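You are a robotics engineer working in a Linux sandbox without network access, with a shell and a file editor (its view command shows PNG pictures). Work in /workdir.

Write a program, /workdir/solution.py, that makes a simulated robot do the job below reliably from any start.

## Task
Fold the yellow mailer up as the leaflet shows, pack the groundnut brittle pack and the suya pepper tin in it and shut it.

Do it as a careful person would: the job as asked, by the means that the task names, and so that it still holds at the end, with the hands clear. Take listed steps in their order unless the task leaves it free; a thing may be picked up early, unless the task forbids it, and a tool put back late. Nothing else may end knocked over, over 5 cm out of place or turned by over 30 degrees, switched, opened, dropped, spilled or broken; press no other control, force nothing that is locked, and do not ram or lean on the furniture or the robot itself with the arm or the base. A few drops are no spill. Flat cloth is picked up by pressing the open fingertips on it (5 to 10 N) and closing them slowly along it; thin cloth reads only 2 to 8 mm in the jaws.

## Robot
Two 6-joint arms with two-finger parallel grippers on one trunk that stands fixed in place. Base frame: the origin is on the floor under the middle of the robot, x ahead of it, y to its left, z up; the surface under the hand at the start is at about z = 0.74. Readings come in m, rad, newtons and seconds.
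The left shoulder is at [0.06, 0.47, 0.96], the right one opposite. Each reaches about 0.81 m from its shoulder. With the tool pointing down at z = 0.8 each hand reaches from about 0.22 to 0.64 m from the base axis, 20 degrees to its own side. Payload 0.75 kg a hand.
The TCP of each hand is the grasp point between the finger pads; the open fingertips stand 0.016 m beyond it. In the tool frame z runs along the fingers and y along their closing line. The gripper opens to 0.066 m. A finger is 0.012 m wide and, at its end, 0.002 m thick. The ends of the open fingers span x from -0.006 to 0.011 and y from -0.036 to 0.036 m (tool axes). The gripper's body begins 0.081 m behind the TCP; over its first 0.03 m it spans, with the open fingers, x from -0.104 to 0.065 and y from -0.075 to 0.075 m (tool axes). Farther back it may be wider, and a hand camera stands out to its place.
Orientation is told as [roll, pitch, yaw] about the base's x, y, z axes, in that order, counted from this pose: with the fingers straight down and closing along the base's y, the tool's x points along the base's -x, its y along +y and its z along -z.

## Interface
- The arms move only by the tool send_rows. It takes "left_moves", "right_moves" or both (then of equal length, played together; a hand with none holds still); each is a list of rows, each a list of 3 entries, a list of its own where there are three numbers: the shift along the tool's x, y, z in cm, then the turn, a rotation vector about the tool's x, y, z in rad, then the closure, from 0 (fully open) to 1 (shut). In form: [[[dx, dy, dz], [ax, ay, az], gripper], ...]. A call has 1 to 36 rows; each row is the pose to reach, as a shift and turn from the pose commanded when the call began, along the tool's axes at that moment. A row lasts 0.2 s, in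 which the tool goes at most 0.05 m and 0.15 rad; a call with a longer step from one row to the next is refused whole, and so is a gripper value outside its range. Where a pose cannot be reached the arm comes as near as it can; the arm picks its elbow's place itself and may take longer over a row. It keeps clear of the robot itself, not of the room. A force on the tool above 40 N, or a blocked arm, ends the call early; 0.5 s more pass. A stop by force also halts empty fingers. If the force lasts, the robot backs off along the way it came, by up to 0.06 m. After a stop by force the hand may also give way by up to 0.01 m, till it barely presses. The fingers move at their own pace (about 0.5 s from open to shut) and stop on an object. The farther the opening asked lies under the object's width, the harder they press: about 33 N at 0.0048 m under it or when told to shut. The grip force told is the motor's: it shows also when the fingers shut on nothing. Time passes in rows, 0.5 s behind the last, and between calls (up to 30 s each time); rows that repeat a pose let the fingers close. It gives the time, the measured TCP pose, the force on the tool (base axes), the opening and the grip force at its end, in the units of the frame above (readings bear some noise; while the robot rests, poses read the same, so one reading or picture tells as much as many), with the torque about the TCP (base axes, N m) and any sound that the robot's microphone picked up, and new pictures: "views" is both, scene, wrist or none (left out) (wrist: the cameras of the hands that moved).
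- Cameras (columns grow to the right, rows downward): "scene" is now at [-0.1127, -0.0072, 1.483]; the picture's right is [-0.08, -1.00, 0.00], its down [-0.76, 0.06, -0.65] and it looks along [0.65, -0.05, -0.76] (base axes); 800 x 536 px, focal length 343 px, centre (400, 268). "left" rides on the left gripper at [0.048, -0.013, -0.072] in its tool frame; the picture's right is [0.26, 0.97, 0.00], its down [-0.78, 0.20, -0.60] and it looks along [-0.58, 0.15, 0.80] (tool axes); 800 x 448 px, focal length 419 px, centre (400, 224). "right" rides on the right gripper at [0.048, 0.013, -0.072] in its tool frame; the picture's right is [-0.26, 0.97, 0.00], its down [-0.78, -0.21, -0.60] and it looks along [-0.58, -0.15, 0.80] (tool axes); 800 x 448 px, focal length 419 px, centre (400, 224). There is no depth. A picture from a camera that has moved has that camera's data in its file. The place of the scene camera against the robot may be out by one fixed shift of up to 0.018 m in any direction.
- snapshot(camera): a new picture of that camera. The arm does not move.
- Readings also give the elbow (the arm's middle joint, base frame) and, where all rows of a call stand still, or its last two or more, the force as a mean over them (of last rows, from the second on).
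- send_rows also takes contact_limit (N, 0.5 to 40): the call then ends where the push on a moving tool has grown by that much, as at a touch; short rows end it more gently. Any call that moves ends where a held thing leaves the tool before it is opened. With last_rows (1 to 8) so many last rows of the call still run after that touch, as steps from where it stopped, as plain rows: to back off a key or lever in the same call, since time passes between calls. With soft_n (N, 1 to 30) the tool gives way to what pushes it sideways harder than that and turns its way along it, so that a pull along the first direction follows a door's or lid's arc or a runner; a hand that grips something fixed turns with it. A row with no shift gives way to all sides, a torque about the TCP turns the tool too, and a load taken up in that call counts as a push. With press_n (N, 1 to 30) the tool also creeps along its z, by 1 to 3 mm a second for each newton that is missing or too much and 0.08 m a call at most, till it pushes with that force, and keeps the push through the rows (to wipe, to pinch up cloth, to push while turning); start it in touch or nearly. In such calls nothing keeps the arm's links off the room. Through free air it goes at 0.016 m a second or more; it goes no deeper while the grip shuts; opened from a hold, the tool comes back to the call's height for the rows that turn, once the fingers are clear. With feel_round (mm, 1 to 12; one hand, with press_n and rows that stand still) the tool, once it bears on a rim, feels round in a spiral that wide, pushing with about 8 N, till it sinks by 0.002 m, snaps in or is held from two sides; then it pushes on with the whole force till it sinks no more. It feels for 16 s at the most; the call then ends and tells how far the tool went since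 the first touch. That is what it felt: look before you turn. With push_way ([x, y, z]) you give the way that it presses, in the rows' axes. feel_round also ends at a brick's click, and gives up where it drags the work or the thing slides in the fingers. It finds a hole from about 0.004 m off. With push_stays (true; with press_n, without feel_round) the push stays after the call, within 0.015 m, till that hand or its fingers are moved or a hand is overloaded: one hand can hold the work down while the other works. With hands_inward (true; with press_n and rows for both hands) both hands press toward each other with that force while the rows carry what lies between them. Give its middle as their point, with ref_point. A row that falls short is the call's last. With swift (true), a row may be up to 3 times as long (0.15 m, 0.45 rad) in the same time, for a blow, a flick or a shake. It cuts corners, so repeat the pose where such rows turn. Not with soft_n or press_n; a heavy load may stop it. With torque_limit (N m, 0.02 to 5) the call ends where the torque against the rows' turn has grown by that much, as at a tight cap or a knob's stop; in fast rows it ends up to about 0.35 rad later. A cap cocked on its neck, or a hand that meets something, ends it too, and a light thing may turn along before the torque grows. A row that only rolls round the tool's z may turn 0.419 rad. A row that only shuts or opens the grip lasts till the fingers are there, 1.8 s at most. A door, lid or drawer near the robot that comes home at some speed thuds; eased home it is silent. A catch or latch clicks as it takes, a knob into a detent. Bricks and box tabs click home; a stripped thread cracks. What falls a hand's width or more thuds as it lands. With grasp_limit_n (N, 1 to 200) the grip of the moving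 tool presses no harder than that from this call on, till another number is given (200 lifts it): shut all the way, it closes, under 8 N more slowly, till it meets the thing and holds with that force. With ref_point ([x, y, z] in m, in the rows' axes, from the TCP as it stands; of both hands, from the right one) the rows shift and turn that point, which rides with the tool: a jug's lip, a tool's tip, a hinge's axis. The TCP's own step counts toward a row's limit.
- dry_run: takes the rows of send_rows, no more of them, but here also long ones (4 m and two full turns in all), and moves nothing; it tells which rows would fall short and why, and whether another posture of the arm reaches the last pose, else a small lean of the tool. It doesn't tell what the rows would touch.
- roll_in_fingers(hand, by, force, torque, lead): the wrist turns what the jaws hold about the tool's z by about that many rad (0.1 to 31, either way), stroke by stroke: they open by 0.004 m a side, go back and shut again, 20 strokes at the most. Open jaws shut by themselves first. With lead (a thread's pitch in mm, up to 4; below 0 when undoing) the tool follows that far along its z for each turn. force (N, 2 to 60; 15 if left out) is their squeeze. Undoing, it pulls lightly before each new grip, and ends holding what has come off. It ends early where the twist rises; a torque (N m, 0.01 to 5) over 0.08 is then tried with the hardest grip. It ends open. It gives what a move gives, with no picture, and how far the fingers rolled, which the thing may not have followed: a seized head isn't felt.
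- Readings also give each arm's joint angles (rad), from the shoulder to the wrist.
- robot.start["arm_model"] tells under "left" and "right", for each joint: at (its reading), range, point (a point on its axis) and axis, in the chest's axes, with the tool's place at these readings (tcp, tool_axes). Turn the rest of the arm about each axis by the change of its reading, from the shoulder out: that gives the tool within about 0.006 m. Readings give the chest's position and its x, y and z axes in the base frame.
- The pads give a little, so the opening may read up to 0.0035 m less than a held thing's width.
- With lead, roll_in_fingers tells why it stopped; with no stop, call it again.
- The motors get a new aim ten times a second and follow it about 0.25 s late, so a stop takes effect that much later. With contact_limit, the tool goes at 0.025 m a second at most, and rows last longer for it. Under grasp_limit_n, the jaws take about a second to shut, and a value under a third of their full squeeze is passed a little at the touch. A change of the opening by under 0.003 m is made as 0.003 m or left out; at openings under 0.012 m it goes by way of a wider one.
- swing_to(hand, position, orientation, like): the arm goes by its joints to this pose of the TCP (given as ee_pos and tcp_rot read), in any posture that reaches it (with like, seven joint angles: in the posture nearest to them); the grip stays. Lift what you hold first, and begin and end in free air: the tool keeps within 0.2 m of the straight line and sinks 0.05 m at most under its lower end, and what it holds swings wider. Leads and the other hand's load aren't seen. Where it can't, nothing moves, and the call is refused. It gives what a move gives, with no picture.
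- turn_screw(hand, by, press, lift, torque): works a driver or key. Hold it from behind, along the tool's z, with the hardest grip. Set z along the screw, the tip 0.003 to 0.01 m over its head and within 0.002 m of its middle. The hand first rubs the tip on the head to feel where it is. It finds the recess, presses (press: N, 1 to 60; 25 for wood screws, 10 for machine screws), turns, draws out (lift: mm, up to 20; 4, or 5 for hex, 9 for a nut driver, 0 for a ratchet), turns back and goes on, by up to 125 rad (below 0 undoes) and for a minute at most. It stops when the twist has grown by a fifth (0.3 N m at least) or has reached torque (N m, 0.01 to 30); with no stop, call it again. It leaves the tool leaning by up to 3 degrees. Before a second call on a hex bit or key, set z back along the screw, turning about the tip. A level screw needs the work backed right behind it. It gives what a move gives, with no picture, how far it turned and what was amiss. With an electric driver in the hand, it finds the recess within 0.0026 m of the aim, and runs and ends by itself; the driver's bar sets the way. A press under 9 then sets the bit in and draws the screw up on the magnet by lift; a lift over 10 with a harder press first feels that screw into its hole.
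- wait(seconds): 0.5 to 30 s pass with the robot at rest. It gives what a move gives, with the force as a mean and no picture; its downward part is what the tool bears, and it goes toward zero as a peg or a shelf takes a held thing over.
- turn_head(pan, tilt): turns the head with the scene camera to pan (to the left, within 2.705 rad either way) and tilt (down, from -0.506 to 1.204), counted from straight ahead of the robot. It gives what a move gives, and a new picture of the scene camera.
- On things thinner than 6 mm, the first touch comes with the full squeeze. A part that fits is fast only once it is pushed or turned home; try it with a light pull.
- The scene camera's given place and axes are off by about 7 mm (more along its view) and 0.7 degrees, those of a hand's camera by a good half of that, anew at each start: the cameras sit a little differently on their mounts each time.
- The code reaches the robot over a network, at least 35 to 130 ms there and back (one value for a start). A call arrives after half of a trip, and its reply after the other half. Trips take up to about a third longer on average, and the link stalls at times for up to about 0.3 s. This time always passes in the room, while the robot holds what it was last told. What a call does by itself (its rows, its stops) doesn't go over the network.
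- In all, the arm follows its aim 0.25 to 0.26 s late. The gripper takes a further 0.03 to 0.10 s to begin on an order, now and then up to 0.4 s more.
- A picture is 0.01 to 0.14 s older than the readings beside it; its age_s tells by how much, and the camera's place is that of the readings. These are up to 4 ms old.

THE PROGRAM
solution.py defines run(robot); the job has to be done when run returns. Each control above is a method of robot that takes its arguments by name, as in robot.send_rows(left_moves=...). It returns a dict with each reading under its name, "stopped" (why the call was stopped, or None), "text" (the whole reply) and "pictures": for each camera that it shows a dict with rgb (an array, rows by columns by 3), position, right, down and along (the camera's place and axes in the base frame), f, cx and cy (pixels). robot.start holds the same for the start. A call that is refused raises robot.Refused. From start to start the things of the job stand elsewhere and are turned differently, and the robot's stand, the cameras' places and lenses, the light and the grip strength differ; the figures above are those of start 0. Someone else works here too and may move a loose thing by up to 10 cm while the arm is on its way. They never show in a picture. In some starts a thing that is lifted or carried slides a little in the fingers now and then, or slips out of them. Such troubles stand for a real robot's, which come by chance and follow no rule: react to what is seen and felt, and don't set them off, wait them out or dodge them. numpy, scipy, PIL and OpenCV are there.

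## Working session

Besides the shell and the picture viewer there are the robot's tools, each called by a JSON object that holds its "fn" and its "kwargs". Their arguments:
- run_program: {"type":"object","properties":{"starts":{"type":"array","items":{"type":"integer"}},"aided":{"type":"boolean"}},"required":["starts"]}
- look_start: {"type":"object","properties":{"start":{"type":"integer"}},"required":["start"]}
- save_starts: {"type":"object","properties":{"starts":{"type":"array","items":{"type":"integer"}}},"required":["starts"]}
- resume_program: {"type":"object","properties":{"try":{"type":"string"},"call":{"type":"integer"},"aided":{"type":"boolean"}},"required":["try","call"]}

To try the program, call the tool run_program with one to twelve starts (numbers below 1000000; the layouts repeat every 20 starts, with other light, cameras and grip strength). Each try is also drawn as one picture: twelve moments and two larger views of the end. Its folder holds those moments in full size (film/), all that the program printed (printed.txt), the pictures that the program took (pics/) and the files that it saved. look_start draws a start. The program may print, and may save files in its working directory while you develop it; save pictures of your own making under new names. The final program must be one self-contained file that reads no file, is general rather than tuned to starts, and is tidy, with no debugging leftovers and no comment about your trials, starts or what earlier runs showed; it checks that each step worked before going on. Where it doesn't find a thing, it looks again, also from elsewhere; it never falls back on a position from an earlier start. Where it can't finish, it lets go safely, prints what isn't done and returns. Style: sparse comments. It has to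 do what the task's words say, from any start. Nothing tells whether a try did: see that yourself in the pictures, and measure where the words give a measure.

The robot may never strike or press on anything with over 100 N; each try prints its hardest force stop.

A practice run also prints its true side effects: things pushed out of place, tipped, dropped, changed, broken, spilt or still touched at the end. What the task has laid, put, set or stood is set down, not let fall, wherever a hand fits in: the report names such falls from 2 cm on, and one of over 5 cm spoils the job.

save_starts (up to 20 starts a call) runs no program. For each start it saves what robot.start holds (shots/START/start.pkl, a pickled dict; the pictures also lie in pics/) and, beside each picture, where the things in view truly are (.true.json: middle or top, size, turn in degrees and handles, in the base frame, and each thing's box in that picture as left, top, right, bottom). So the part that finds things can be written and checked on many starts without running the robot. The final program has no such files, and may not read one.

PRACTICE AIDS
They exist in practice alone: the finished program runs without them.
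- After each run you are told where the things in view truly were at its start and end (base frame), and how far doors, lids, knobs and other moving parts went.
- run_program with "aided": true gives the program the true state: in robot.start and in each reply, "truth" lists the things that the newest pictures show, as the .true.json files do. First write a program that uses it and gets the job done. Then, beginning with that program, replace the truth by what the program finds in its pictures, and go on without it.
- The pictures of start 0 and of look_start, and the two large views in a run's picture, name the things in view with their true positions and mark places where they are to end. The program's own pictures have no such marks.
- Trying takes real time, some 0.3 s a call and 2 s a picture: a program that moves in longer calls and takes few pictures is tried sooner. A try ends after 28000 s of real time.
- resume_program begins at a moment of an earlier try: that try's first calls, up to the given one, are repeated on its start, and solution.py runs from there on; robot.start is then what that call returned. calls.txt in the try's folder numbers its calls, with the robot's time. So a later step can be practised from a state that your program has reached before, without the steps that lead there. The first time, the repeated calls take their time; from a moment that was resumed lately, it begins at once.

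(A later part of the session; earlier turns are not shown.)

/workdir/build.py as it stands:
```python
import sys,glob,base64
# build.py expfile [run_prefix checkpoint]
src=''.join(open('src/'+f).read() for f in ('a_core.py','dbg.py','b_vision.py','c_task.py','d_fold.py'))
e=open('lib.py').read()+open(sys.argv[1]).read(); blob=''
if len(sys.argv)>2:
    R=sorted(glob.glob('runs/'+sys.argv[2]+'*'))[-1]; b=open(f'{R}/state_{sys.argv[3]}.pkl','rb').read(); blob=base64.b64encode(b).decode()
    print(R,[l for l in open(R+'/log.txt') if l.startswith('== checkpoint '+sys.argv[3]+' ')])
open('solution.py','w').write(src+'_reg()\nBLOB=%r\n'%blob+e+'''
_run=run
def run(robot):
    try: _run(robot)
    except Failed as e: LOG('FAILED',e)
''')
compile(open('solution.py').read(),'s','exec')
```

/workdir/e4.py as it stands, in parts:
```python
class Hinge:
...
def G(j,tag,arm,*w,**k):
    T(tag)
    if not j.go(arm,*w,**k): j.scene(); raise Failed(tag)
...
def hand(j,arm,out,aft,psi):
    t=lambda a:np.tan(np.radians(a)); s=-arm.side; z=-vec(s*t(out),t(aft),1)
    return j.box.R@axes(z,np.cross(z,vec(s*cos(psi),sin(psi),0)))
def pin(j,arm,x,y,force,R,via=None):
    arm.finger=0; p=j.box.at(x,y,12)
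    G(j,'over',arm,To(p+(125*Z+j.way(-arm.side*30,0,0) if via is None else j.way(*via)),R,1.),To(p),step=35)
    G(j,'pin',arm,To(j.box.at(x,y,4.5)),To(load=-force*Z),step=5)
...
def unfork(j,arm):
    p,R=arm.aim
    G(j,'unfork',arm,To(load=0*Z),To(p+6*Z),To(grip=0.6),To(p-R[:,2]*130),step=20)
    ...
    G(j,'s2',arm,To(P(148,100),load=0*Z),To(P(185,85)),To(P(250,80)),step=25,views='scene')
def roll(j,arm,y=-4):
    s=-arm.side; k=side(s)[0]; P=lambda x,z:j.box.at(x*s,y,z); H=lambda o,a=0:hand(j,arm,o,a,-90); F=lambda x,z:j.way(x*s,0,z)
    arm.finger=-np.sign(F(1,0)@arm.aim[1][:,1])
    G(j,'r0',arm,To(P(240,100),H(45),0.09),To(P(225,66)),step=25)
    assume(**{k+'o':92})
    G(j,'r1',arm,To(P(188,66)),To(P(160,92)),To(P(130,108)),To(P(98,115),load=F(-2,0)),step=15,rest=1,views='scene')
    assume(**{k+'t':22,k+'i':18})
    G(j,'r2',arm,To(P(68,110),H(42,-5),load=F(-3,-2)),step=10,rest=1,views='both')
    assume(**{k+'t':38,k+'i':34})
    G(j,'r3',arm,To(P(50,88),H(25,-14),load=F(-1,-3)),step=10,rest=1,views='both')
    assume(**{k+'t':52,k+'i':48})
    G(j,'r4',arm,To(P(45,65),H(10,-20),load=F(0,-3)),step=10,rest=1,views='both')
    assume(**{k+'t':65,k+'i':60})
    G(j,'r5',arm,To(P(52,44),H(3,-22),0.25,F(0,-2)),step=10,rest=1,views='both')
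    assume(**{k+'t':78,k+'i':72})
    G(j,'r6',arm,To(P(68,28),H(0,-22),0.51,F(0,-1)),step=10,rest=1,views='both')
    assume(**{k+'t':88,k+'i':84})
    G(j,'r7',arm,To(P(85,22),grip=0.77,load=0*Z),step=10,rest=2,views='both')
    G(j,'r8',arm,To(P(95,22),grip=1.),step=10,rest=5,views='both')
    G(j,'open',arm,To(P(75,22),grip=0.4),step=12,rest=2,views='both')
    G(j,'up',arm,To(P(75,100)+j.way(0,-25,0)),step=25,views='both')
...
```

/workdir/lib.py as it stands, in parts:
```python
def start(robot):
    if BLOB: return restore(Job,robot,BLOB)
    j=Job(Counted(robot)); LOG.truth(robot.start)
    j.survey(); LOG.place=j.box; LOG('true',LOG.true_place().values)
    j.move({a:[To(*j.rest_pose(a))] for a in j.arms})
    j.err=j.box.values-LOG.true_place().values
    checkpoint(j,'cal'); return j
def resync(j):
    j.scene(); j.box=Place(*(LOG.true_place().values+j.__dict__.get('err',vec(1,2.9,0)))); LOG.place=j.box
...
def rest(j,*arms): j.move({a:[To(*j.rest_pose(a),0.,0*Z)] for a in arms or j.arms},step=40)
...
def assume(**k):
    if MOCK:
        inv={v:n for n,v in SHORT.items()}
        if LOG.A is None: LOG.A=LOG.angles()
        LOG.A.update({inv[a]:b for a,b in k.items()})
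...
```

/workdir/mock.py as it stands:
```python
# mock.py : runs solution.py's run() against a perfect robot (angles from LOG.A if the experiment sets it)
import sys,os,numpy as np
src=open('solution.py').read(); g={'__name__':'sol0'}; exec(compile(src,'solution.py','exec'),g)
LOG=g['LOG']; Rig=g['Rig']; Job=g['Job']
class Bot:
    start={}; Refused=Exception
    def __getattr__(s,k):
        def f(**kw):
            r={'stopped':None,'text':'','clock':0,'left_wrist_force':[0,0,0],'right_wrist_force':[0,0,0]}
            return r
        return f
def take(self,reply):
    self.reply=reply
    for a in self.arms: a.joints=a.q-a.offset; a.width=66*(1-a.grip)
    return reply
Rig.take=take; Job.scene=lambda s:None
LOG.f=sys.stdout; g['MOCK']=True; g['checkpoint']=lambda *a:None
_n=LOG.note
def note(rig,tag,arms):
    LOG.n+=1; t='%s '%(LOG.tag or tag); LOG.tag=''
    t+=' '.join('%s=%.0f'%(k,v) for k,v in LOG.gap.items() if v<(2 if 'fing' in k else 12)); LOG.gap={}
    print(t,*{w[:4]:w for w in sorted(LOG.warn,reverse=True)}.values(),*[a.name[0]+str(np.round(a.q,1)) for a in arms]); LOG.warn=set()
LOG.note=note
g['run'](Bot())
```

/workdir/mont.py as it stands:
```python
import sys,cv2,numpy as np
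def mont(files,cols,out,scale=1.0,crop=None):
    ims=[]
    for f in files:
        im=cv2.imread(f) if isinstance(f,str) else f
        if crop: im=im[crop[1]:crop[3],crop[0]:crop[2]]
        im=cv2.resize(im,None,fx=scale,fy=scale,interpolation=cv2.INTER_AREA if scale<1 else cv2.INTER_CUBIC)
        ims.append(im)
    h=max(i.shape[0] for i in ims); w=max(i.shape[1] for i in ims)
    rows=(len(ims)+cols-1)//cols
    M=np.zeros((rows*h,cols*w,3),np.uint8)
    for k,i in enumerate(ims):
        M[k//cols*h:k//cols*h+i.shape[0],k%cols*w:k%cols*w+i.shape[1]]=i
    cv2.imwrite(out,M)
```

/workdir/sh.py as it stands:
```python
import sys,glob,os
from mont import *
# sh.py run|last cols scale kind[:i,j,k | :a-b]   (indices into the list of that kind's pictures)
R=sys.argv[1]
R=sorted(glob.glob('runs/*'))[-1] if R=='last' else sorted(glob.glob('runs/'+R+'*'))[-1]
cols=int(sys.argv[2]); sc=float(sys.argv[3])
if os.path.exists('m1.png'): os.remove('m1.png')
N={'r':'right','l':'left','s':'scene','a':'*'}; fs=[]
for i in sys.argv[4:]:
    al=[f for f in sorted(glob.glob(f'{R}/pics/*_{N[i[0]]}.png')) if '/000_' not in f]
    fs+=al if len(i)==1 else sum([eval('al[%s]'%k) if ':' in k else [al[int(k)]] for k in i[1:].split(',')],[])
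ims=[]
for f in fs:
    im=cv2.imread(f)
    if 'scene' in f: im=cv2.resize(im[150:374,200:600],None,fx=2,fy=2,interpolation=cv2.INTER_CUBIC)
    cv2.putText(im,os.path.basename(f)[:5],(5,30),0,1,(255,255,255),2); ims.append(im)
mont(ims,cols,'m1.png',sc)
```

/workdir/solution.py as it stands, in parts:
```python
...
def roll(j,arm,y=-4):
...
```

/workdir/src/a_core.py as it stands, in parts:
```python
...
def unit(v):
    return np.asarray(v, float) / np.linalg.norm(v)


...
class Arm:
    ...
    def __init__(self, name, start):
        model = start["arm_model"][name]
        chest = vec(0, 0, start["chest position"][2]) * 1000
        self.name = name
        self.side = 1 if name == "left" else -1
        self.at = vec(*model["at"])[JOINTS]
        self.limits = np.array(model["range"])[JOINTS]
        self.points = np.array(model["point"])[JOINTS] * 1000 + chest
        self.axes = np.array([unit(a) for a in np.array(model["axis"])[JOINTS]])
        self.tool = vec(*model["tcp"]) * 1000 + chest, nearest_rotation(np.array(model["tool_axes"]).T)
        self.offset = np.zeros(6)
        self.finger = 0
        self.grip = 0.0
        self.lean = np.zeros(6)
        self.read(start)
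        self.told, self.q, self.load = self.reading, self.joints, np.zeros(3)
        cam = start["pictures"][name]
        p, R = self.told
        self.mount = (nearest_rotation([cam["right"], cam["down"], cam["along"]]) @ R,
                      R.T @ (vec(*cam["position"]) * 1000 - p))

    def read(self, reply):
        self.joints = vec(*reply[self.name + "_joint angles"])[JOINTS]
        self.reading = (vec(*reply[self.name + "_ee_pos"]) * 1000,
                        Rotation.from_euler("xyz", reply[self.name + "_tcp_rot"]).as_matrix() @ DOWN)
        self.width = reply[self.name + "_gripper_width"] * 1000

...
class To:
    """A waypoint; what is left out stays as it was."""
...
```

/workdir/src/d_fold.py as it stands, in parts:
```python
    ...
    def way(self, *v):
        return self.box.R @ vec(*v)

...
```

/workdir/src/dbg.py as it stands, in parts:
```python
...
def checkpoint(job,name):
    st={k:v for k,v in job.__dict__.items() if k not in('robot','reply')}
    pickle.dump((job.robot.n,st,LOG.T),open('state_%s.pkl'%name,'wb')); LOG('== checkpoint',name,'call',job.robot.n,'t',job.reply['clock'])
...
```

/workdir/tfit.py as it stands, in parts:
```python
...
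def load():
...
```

View /workdir/m1.png

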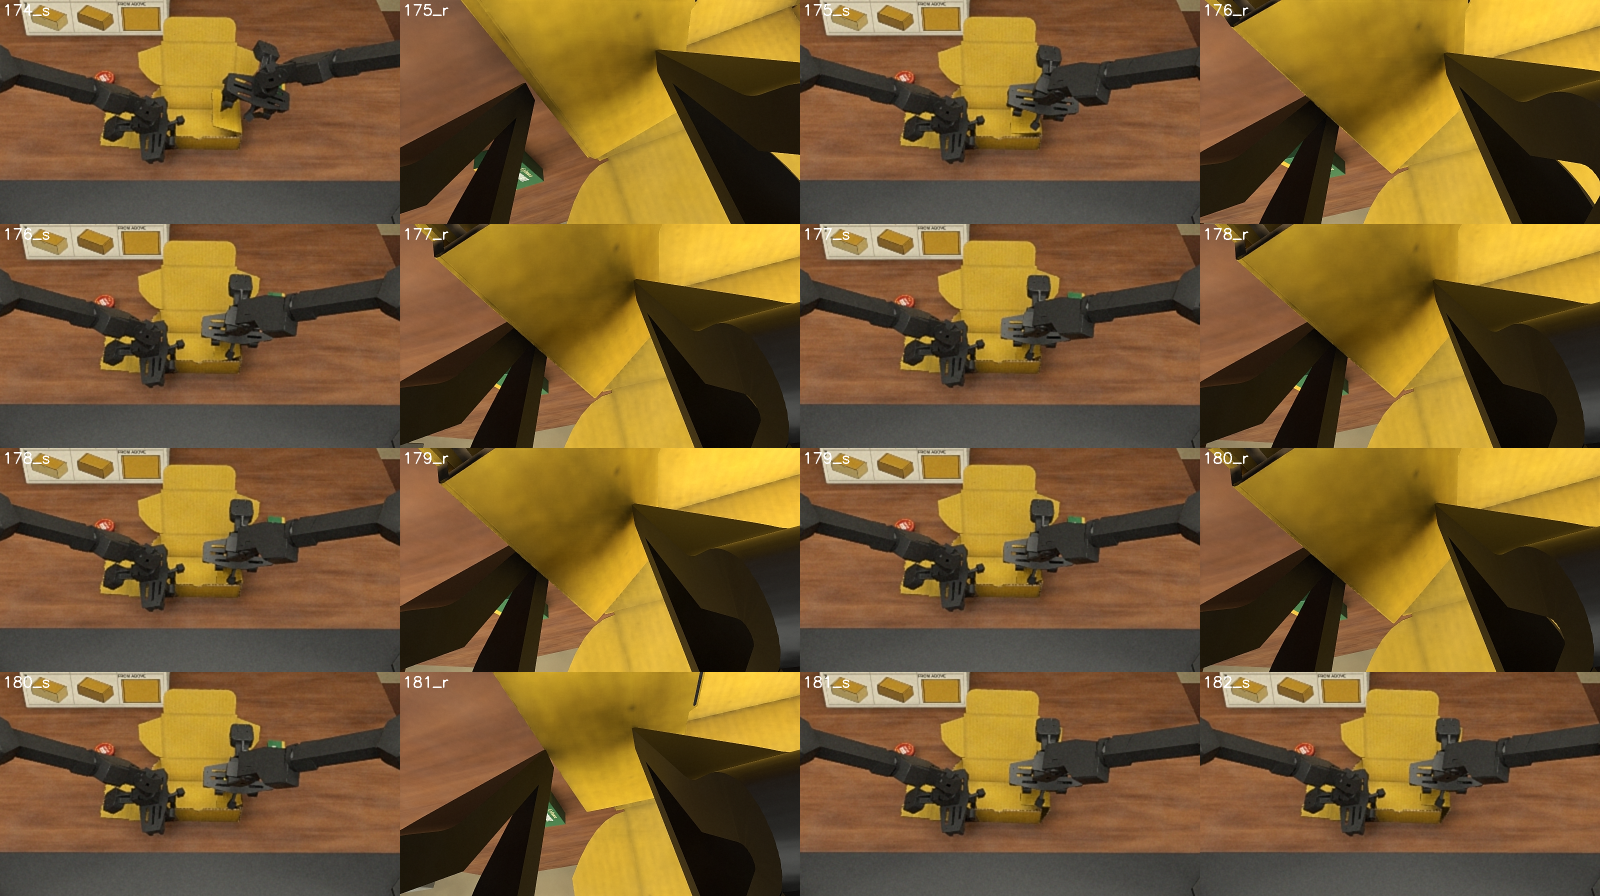

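```bash
cd /workdir
sed -n '/^BLOB/,$p' runs/024_start12/solution.py | grep -v '^BLOB' | sed -n '/^def run/,/^_run/p' | cut -c1-260; ./lg 024 200 | head -30; ./lg 023 200 | head -14;  ./lg 022 200 | head -14
```

```text
def run(robot):
    j=start(robot); L,R=j.arms; arm=R; s=1; w=-1
    j.hold_base(L,15,74,force=15,lean=(28,15)); resync(j)
    h=Hinge(j.box,(24,-59),(0,-1)); arm.finger=0
    R0=j.tool((sin(12),-sin(2),1),(-1,0,0)); R1=j.tool((sin(15),-sin(15),1),(-1,0,0)); n=lambda a:j.way(*h.radial(a+90))
    G(j,'pre',arm,To(j.box.at(24,-122,120),R0,1.),To(j.box.at(24,-122,32)),step=25)
    for a,r,off in ((85,46,8),(105,50,5),(125,52,4),(145,52,3),(160,52,2),(175,52,1.5)):
        T('o%d'%a)
        if not j.move({arm:[To(h.at(a,r,off),R1 if a>90 else R0,load=(4 if a<100 else 6)*n(a))],L:[To(load=-15*Z-j.way(0,4*sin(a),0))]},step=10,rest=2,views='both'): raise Failed()
    G(j,'press',arm,To(load=-15*Z),step=10,rest=2,views='both')
    G(j,'release',arm,To(h.at(150,54),load=0*Z),*[To(h.at(a,54,6)) for a in (130,110,90,70)],To(h.at(70,64+40)),step=15,views='wrist')
    j.lift_off(L); rest(j); resync(j); checkpoint(j,'front')

_run=run
def run(robot):
    try: _run(robot)
    except Failed as e: LOG('FAILED',e)
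33 over |L p(16 75 13) e(1 1 1) F(-8 -9 3) w0   # M(346 -6 742)y-91 t0 F=44 rfe=16 
34 hold |L p(16 75 5) e(1 1 1) F(-3 -1 20) w0   # M(346 -7 742)y-91 t0 F=44 rfe=16 
35 snap 
36 pre |R p(24 -121 32) e(0 1 -0) F(-1 0 3) w0   
37 o85 |R p(20 -68 52) e(-4 3 6) F(7 -7 5) w0 |L p(14 76 5) e(0 2 0) F(-9 -5 20) w0   # M(347 -6 741)y-91 t0 F=91 rfe=16 
38 o105 |R p(22 -54 52) e(-2 -3 1) F(-7 -4 -2) w0 |L p(15 76 5) e(1 3 1) F(-8 -4 20) w0   # M(348 -6 749)y-91 t7 F=98 B=7 rfe=16 lo=1 
39 o125 |R p(15 -53 44) e(-9 -21 -2) F(5 -14 7) w0 |L p(15 77 6) e(1 3 1) F(-4 -1 20) w0   # M(348 -6 748)y-91 t6 F=103 B=6 rfe=15 lo=2 ro=-2 
40 o145 |R p(10 -47 31) e(-14 -29 -2) F(5 -14 8) w0 |L p(15 79 8) e(1 5 3) F(2 6 18) w0   # M(349 -7 744)y-91 t1 F=117 rfe=14 lbe=1 lo=1 ro=-6 rt=4 lw=1 
41 o160 |R p(15 -28 24) e(-9 -17 3) F(11 -14 18) w0 |L p(14 79 5) e(0 5 1) F(3 7 17) w0   # M(351 -8 741)y-90 t0 F=141 lfe=-7 rfe=-7 lbe=1 rt=1 lw=1 
42 o175 |R p(11 -22 21) e(-13 -14 13) F(15 -14 28) w0 |L p(11 82 5) e(-3 8 0) F(4 7 17) w0   # M(356 -5 741)y-91 t0 F=147 lfe=-20 rfe=-21 lbe=1 rt=1 lw=1 
43 press |R p(11 -21 19) e(-13 -14 11) F(12 -10 29) w0   # M(356 -5 741)y-91 t0 F=150 lfe=-29 rfe=-30 lbe=1 rt=1 lw=1 
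44 release |R p(25 -95 100) e(1 0 1) F(-1 1 -5) w0   # M(356 -5 742)y-91 t0 F=83 lfe=-12 rfe=-8 lbe=1 rt=1 lw=1 
45 off |L p(-53 113 131) e(-0 3 1) F(2 3 -4) w0   # M(355 -4 741)y-91 t0 F=83 lfe=-12 rfe=-8 lbe=1 rt=1 lw=1 
46 move |L p(-335 -25 192) e(1 1 2) F(3 5 0) w66 |R p(323 -13 192) e(-1 0 2) F(-1 -0 -5) w66   # M(355 -4 741)y-91 t0 F=83 lfe=-12 rfe=-8 lbe=1 rt=1 ri=1 lw=1 
47 snap 
== checkpoint front call 47 t 125.6
26 wedge |R p(89 -107 11) e(5 1 -2) F(15 -7 -2) w66   # M(345 -6 741)y-91 t0 F=20 rfe=32 
27 a60 |R p(83 -82 43) e(1 3 -1) F(6 -7 0) w66 |L p(11 -34 5) e(2 1 1) F(-7 -2 25) w0   # M(345 -6 741)y-91 t0 F=66 rfe=21 
28 a90 |R p(81 -61 51) e(-1 -1 -0) F(4 -7 4) w66 |L p(11 -35 5) e(2 -0 1) F(-8 -3 24) w0   # M(345 -6 741)y-91 t0 F=91 rfe=16 
29 out |R p(175 -105 82) e(0 -1 -1) F(-2 3 -5) w66   # M(345 -6 741)y-91 t0 F=44 rfe=16 
30 off |L p(-69 5 131) e(0 1 1) F(6 7 -3) w0   # M(346 -6 742)y-91 t0 F=44 rfe=16 
31 move |L p(-333 -24 192) e(1 1 2) F(4 5 1) w66 |R p(324 -12 192) e(-1 0 2) F(-4 5 2) w66   
32 snap 
== checkpoint fup call 32 t 91.4
33 over |L p(0 49 12) e(0 1 0) F(-9 -9 3) w0   
34 hold |L p(1 49 5) e(1 1 0) F(-4 -4 20) w0   # M(346 -6 741)y-91 t0 F=44 rfe=16 
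35 snap 
36 pre |R p(24 -121 32) e(-0 1 -0) F(-1 1 2) w0   
37 o85 |R p(20 -70 55) e(-4 1 6) F(5 -6 6) w0 |L p(1 50 4) e(1 2 -0) F(-1 4 18) w0   # M(347 -6 741)y-91 t0 F=88 rfe=16 
38 o105 |R p(21 -57 53) e(-3 -7 -0) F(-6 -3 -2) w0 |L p(-0 51 4) e(0 3 -0) F(-6 -3 20) w0   # M(347 -6 742)y-91 t0 F=98 rfe=16 
17 over |L p(11 -37 12) e(1 -2 0) F(-6 -4 3) w0   # M(345 -5 742)y-91 t0 
18 hold |L p(12 -35 5) e(2 -0 1) F(-5 -3 24) w0   # M(345 -6 741)y-91 t0 
19 snap 
20 pre |R p(157 -87 7) e(1 -1 -1) F(-2 1 3) w66   
21 in |R p(150 -86 -1) e(1 -0 -1) F(8 -2 3) w66   
22 lift |R p(137 -86 33) e(0 -0 -2) F(3 0 -4) w66   # M(345 -6 741)y-91 t0 rfe=38 
23 ease |R p(159 -88 35) e(0 -2 -0) F(-5 3 -3) w66   # M(345 -6 741)y-91 t0 rfe=14 
24 tilt |R p(161 -90 5) e(1 0 -1) F(3 -3 4) w66   
25 under |R p(106 -107 4) e(2 1 -1) F(5 -2 3) w66   # M(345 -6 741)y-91 t0 rfe=29 
== checkpoint under call 25 t 70.3
26 wedge |R p(92 -107 6) e(4 2 -1) F(15 -2 -5) w66   # M(345 -6 741)y-91 t0 F=13 rfe=36 
27 a15 |R p(87 -106 12) e(3 2 -1) F(11 -5 -4) w66 |L p(10 -34 5) e(1 1 1) F(-7 -3 27) w0   # M(346 -5 741)y-91 t0 F=20 rfe=32 
28 a30 |R p(86 -100 24) e(2 3 -1) F(7 -4 -12) w66 |L p(10 -35 5) e(1 -0 0) F(-9 -4 26) w0   # M(346 -5 741)y-91 t0 F=36 rfe=29 
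29 a45 |R p(85 -88 36) e(1 7 0) F(4 -4 -10) w66 |L p(10 -35 5) e(1 0 0) F(-5 2 26) w0   # M(346 -5 741)y-91 t0 F=56 rfe=25 
```

```bash
cd /workdir && cat >> p1.py <<'E'
def hold_ear(j,arm,other,a0,press=14,r=24,rho=36):
    s=-arm.side; h=Hinge(j.box,(95*s,59),(0,1)); arm.finger=0
    at=lambda a:h.at(a,r,-rho); H=lambda a:hand(j,arm,0,np.interp(a,(0,60),(-5,-22)),90)
    tang=lambda a:unit(at(a+1)-at(a))
    G(j,'h0',arm,To(at(a0)-H(a0)[:,2]*100,H(a0),0.,0*Z),To(at(a0)),step=25,views='wrist')
    G(j,'h1',arm,To(grip=1.),rest=3,views='both')
    assume(B=92)
    aa=np.linspace(a0,92,2+int((92-a0)/15))[1:]
    G(j,'h2',arm,*[To(at(a),H(a),load=4*tang(a)) for a in aa],To(load=-press*Z+j.way(0,-1,0)),step=8,rest=1,views='both')
def unpin(j,arm):
    p,R=arm.aim; G(j,'unpin',arm,To(load=0*Z),To(p+15*Z),To(p-R[:,2]*130),step=30)
E
cat p1.py > e4.py; cat >> e4.py <<'E'
def run(robot):
    j=start(robot); L,R=j.arms; assume(B=67,F=82)
    unfork(j,L); resync(j)
    G(j,'up',R,To(j.box.at(200,0,160)))
    pin(j,R,45,10,18,hand(j,R,20,-20,-90),via=(40,-40,125)); checkpoint(j,'pinned')
    hold_ear(j,L,R,67); unpin(j,R); checkpoint(j,'held')
    roll(j,R); checkpoint(j,'roll')
E
python3 build.py e4.py 034 stand; python3 mock.py
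```

```text
runs/034_start12 ['== checkpoint stand call 122 t 337.7\n']
unfork l:fing/F=0 l:fing/lfe=0 l[0.9 0.2 1.9 0.2 0.7 2.3]
up  r[ 0.4  0.1  2.1  1.   0.9 -0.2]
over r:cam/F=6 r:fing/rfe=1 r[ 1.   0.6  1.8 -0.3  0.3  1.3]
pin r:cam/F=1 r:fing/rfe=0 r:rail/rfe=9 r[ 1.   0.7  1.8 -0.3  0.3  1.3]
h0 hands=11 REACH left 0 [ 1.   0.3  1.8 -0.3  0.7  3.8] l[ 1.   0.6  1.6 -0.5  0.7  4.4]
h1 hands=11 REACH left 0 [ 1.   0.6  1.6 -0.5  0.7  4.4] l[ 1.   0.6  1.6 -0.5  0.7  4.4]
h2 l:cam/lid=11 l:fing/lbe=0 l:cam/lw=0 hands=11 REACH left 0 [ 1.   0.6  1.6 -0.5  0.7  4.4] l[ 1.   0.7  1.6 -0.5  0.7  4.5]
unpin r:cam/F=1 r:hous/lid=0 r:hous/tuck=0 r:fing/rfe=0 r:rail/rfe=9 r:hous/rw=0 hands=11 r[ 1.   0.3  2.  -0.2  0.5  1.2]
r0  r[ 0.2  0.4  2.3  1.4  0.8 -0.9]
r1  r[ 0.6  0.4  2.1  1.3  0.7 -0.5]
r2  r[ 0.7  0.4  2.   1.3  0.5 -0.4]
r3  r[0.9 0.4 1.9 0.3 0.4 0.7]
r4 r:hous/tuck=1 r[ 1.   0.5  1.8 -0.4  0.6  1.3]
r5 r:hous/tuck=0 r[ 1.   0.6  1.7 -0.5  0.7  1.4]
r6 r:hous/lid=0 r:hous/tuck=0 r:hous/rw=6 r[ 1.   0.6  1.7 -0.5  0.7  1.4]
r7 r:hous/lid=0 r:hous/tuck=2 r:hous/rw=1 r:fing/rfe=1 r:fing/ro=1 r:fing/ri=0 r[ 1.   0.6  1.7 -0.5  0.7  1.5]
r8 r:hous/lid=1 r:hous/tuck=4 r:fing/rfe=0 r:hous/rw=1 r:fing/ro=0 r:fing/ri=0 r:fing/rt=0 r[ 1.   0.6  1.7 -0.5  0.7  1.5]
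open r:hous/lid=1 r:hous/tuck=4 r:hous/rw=1 r:fing/ri=0 r[ 1.   0.6  1.7 -0.5  0.7  1.5]
up r:hous/tuck=6 r[ 1.1  0.4  1.8 -0.5  0.8  1.4]
```

```bash
cd /workdir && python3 - <<'E'
import pickle
s=pickle.load(open('shots/0/start.pkl','rb')); print(s['arm_model']['left']['range'])
s=open('p1.py').read()
s=s.replace("H(42,-5)","H(40,-8)").replace("H(25,-14)","H(23,-21)").replace("H(10,-20)","H(10,-27)").replace("H(3,-22)","H(3,-28)").replace("H(0,-22)","H(0,-28)").replace("def roll(j,arm,y=-4)","def roll(j,arm,y=-5)")
s=s.replace("(-5,-22)),90)","(-5,-26)),90)")
open('p1.py','w').write(s)
E
cat p1.py > e4.py; cat >> e4.py <<'E'
def run(robot):
    j=start(robot); L,R=j.arms; assume(B=67,F=82)
    unfork(j,L); rest(j); resync(j)
    pin(j,R,55,10,18,hand(j,R,20,-18,90),via=(40,-40,125)); checkpoint(j,'pinned')
    hold_ear(j,L,R,67); unpin(j,R); rest(j,R); checkpoint(j,'held')
    roll(j,R); checkpoint(j,'roll')
E
python3 build.py e4.py 034 stand; python3 mock.py
```

```text
[[-3.05433, 3.05433], [-1.81514, 1.22173], [0.0, 0.0], [0.03491, 3.10669], [-3.05433, 3.05433], [-1.8326, 2.19911], [-3.05433, 3.05433]]
runs/034_start12 ['== checkpoint stand call 122 t 337.7\n']
unfork l:fing/F=0 l:fing/lfe=0 l[0.9 0.2 1.9 0.2 0.7 2.3]
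move  l[ 0.5 -0.1  2.1 -0.   1.2 -0.3] r[ 0.6 -0.1  2.1 -0.   1.2 -0.2]
over r:fing/rfe=0 r[ 0.9  0.6  1.8 -0.2  0.3 -2. ]
pin r:fing/rfe=0 r:rail/ri=11 r[ 0.9  0.6  1.8 -0.2  0.3 -1.9]
h0  l[ 1.   0.6  1.6 -0.6  0.7 -1.7]
h1  l[ 1.   0.6  1.6 -0.6  0.7 -1.7]
h2 l:cam/lid=11 l:fing/lbe=0 l:cam/lw=2 l[ 1.   0.6  1.7 -0.6  0.7 -1.7]
unpin r:cam/lid=12 r:fing/rfe=0 r:cam/rw=11 r:rail/ri=11 r[ 1.   0.2  2.  -0.1  0.5 -2. ]
move  r[ 0.5 -0.1  2.1 -0.   1.2 -0.3]
r0  r[ 0.2  0.4  2.3  1.4  0.8 -0.9]
r1  r[ 0.6  0.4  2.1  1.3  0.7 -0.5]
r2  r[ 0.7  0.4  2.   1.3  0.4 -0.3]
r3  r[ 0.9  0.4  2.  -0.2  0.3  1.2]
r4 r:hous/tuck=8 r[ 1.   0.5  1.8 -0.7  0.5  1.6]
r5  r[ 1.1  0.6  1.8 -0.7  0.7  1.6]
r6  r[ 1.1  0.6  1.8 -0.7  0.7  1.7]
r7 r:fing/rfe=1 r:fing/ro=1 r:fing/ri=0 r[ 1.1  0.6  1.8 -0.8  0.7  1.7]
r8 r:fing/rfe=0 r:fing/ro=0 r:fing/ri=0 r:fing/rt=0 r[ 1.1  0.6  1.8 -0.8  0.7  1.7]
open r:fing/ri=0 r[ 1.1  0.6  1.8 -0.8  0.7  1.7]
up  r[ 1.1  0.4  1.8 -0.6  0.8  1.6]
```

```bash
cd /workdir && sed -i 's/(-5,-26)),90)/(-5,-29)),90)/' p1.py && sed -i 's/(-5,-26)),90)/(-5,-29)),90)/; s/pin(j,R,55,10/pin(j,R,42,10/' e4.py && python3 build.py e4.py 034 stand
```

```text
runs/034_start12 ['== checkpoint stand call 122 t 337.7\n']
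```

{"fn": "resume_program", "kwargs": {"try": "runs/034_start12", "call": 122, "aided": true}}

```text
start 12: the program ran to its end; ended at 393 s after 21 calls; force stops 0; side effects: parcel left back ear is still touched; parcel left front ear is still touched; picture: runs/036_start12/film.png
truly, at the start (base frame, m): yellow mailer middle [0.306, 0.016, 0.741], turned -81.0 degrees; groundnut brittle pack middle [0.485, -0.273, 0.749], turned -5.0 degrees; yellow mailer inside top [0.309, 0.016, 0.743], turned -81.0 degrees; suya pepper tin middle [0.513, 0.244, 0.749], turned 33.0 degrees; yellow mailer left back ear middle [0.375, 0.15, 0.741], turned to 0.0 degrees (shut 90.0, open 0.0); yellow mailer left lid wing middle [0.467, 0.155, 0.741], turned to 0.0 degrees (shut 90.0, open 0.0); yellow mailer right outer wall middle [0.327, -0.113, 0.741], turned to -0.0 degrees (shut 90.0, open 0.0); yellow mailer left outer wall middle [0.284, 0.145, 0.741], turned to -0.0 degrees (shut 90.0, open 0.0); yellow mailer right wall top middle [0.333, -0.149, 0.741], turned to 0.0 degrees (shut 90.0, open 0.0); yellow mailer back wall middle [0.396, 0.031, 0.741], turned to -0.0 degrees (shut 90.0, open 0.0); yellow mailer left wall top middle [0.278, 0.18, 0.741], turned to 0.0 degrees (shut 90.0, open 0.0); yellow mailer right inner wall middle [0.339, -0.184, 0.741], turned to 0.0 degrees (shut 90.0, open 0.0); yellow mailer right back ear middle [0.414, -0.089, 0.741], turned to 0.0 degrees (shut 90.0, open 0.0); yellow mailer lid middle [0.485, 0.045, 0.741], turned to -0.0 degrees (shut 90.0, open 0.0); yellow mailer left inner wall middle [0.273, 0.215, 0.741], turned to 0.0 degrees (shut 90.0, open 0.0); yellow mailer right front ear middle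 [0.236, -0.119, 0.741], turned to -0.0 degrees (shut 90.0, open 0.0)
truly, at the end (base frame, m): yellow mailer middle [0.363, -0.007, 0.741], turned -90.0 degrees; groundnut brittle pack middle [0.507, -0.216, 0.749], turned -8.0 degrees; yellow mailer inside top [0.367, -0.007, 0.743], turned -90.0 degrees; suya pepper tin middle [0.513, 0.244, 0.749], turned 33.0 degrees; yellow mailer left back ear middle [0.395, 0.088, 0.772], turned to 89.0 degrees (shut 90.0, open 0.0); yellow mailer left outer wall middle [0.364, 0.124, 0.742], turned to 0.0 degrees (shut 90.0, open 0.0); yellow mailer left wall top middle [0.365, 0.159, 0.742], turned to 0.5 degrees (shut 90.0, open 0.0); yellow mailer right front ear middle [0.32, -0.118, 0.775], turned to 51.6 degrees (shut 90.0, open 0.0); yellow mailer right lid wing middle [0.416, -0.119, 0.864], turned to 0.1 degrees (shut 90.0, open 0.0); yellow mailer left lid wing middle [0.417, 0.103, 0.864], turned to 1.2 degrees (shut 90.0, open 0.0); yellow mailer back wall middle [0.421, -0.008, 0.774], turned to 92.3 degrees (shut 90.0, open 0.0); yellow mailer right back ear middle [0.397, -0.115, 0.772], turned to 62.0 degrees (shut 90.0, open 0.0); yellow mailer left inner wall middle [0.365, 0.195, 0.742], turned to 0.0 degrees (shut 90.0, open 0.0); yellow mailer front wall middle [0.301, -0.007, 0.774], turned to 83.5 degrees (shut 90.0, open 0.0); yellow mailer right outer wall middle [0.362, -0.138, 0.742], turned to 0.7 degrees (shut 90.0, open 0.0); yellow mailer lid middle [0.417, -0.008, 0.864], turned to 0.5 degrees (shut 90.0, open 0.0)
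truly, parts that move: yellow mailer left back ear turns from 90 (shut) to 0 (open) degrees: 0 at the start, 0 to 89.1 on the way, 89 at the end; yellow mailer left lid wing turns from 90 (shut) to 0 (open) degrees: 0 at the start, 0 to 1.2 on the way, 1.2 at the end; yellow mailer right outer wall turns from 90 (shut) to 0 (open) degrees: -0 at the start, -0 to 77.4 on the way, 0.7 at the end; yellow mailer left outer wall turns from 90 (shut) to 0 (open) degrees: -0 at the start, -0 to -0 on the way, 0 at the end; yellow mailer right wall top turns from 90 (shut) to 0 (open) degrees: 0 at the start, 0 to 13.1 on the way, 7.6 at the end; yellow mailer back wall turns from 90 (shut) to 0 (open) degrees: -0 at the start, -0 to 92.3 on the way, 92.3 at the end; yellow mailer left wall top turns from 90 (shut) to 0 (open) degrees: 0 at the start, 0 to 0.5 on the way, 0.5 at the end; yellow mailer right inner wall turns from 90 (shut) to 0 (open) degrees: 0 at the start, 0 to 8.4 on the way, 4.9 at the end
```

```bash
cd /workdir && ./lg "" 330; python3 sh.py last 4 0.5 l-3: s-10,-6,-4,-2,-1 r-8,-6,-4,-1
```

```text
123 unfork |L p(-93 -71 127) e(1 0 1) F(6 5 -2) w27   # M(364 -8 741)y-91 t0 F=83 B=67 lfe=54 rfe=74 lbe=64 rbe=65 ro=33 rt=8 ri=5 
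124 move |L p(-337 -41 191) e(-0 1 1) F(2 6 0) w66 |R p(322 -29 192) e(-1 2 2) F(-1 2 -4) w65   
125 snap 
126 over |R p(40 8 13) e(-2 -2 1) F(4 -3 3) w0   
127 pin |R p(40 10 3) e(-2 -0 -1) F(4 -3 17) w0 r:rail/rfe=7  
== checkpoint pinned call 127 t 354.3
128 h0 |L p(-97 36 37) e(-2 0 -1) F(-5 -4 2) w66 hands=7  
129 h1 |L p(-95 36 37) e(0 0 -1) F(-5 -2 1) w2 hands=7  # M(363 -8 741)y-90 t0 F=83 B=67 lfe=54 rfe=74 lbe=89 rbe=65 ro=33 rt=8 ri=5 
130 h2 |L p(-95 21 20) e(-0 -1 -4) F(3 4 16) w2 hands=6  # M(363 -8 741)y-90 t0 F=83 B=92 lfe=54 rfe=67 lbe=89 rbe=62 rt=8 ri=5 
131 unpin |R p(85 -28 122) e(0 0 1) F(-6 4 -3) w0 r:rail/rfe=6 hands=6  # M(363 -8 742)y-90 t0 F=83 B=92 lfe=54 rfe=67 lbe=89 rbe=62 rt=8 ri=5 
132 move |R p(321 -31 192) e(-3 1 2) F(-1 1 -4) w66   
== checkpoint held call 132 t 371.4
133 r0 |R p(225 -5 66) e(0 0 -0) F(1 -3 3) w60   
134 r1 |R p(94 -7 116) e(-4 -2 1) F(4 -4 2) w60   
135 r2 |R p(63 -10 109) e(-5 -5 -1) F(-0 -0 -4) w60   
136 r3 |R p(49 -7 85) e(-1 -2 -3) F(6 -2 1) w60   
137 r4 |R p(46 -6 62) e(1 -1 -3) F(6 -3 2) w60 r:hous/tuck=7  
138 r5 |R p(54 0 44) e(2 5 0) F(6 0 4) w49   # M(363 -8 741)y-90 t0 F=88 B=92 lfe=54 rfe=66 lbe=89 rbe=62 rt=8 ri=5 
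139 r6 |R p(68 -3 29) e(-0 2 1) F(5 -2 3) w32   # M(363 -8 741)y-90 t0 F=88 B=92 lfe=54 rfe=45 lbe=89 rbe=62 rt=8 ri=5 
140 r7 |R p(83 -3 22) e(-2 2 0) F(-6 2 2) w15   # M(363 -8 741)y-90 t0 F=88 B=92 lfe=54 rfe=35 lbe=89 rbe=62 rt=8 ri=5 
141 r8 |R p(95 -3 23) e(0 2 1) F(-7 3 -3) w0   # M(363 -7 741)y-90 t0 F=87 B=92 lfe=54 rfe=38 lbe=89 rbe=62 rt=8 ri=5 
142 open |R p(75 -4 23) e(0 1 1) F(-5 3 -4) w39   # M(363 -7 741)y-90 t0 F=86 B=92 lfe=54 rfe=33 lbe=89 rbe=62 rt=8 ri=5 
143 up |R p(76 -30 101) e(1 -0 1) F(-2 2 -4) w39   # M(363 -7 741)y-90 t0 F=84 B=92 lfe=54 rfe=52 lbe=89 rbe=62 rt=8 ri=5 
== checkpoint roll call 143 t 393.3
```

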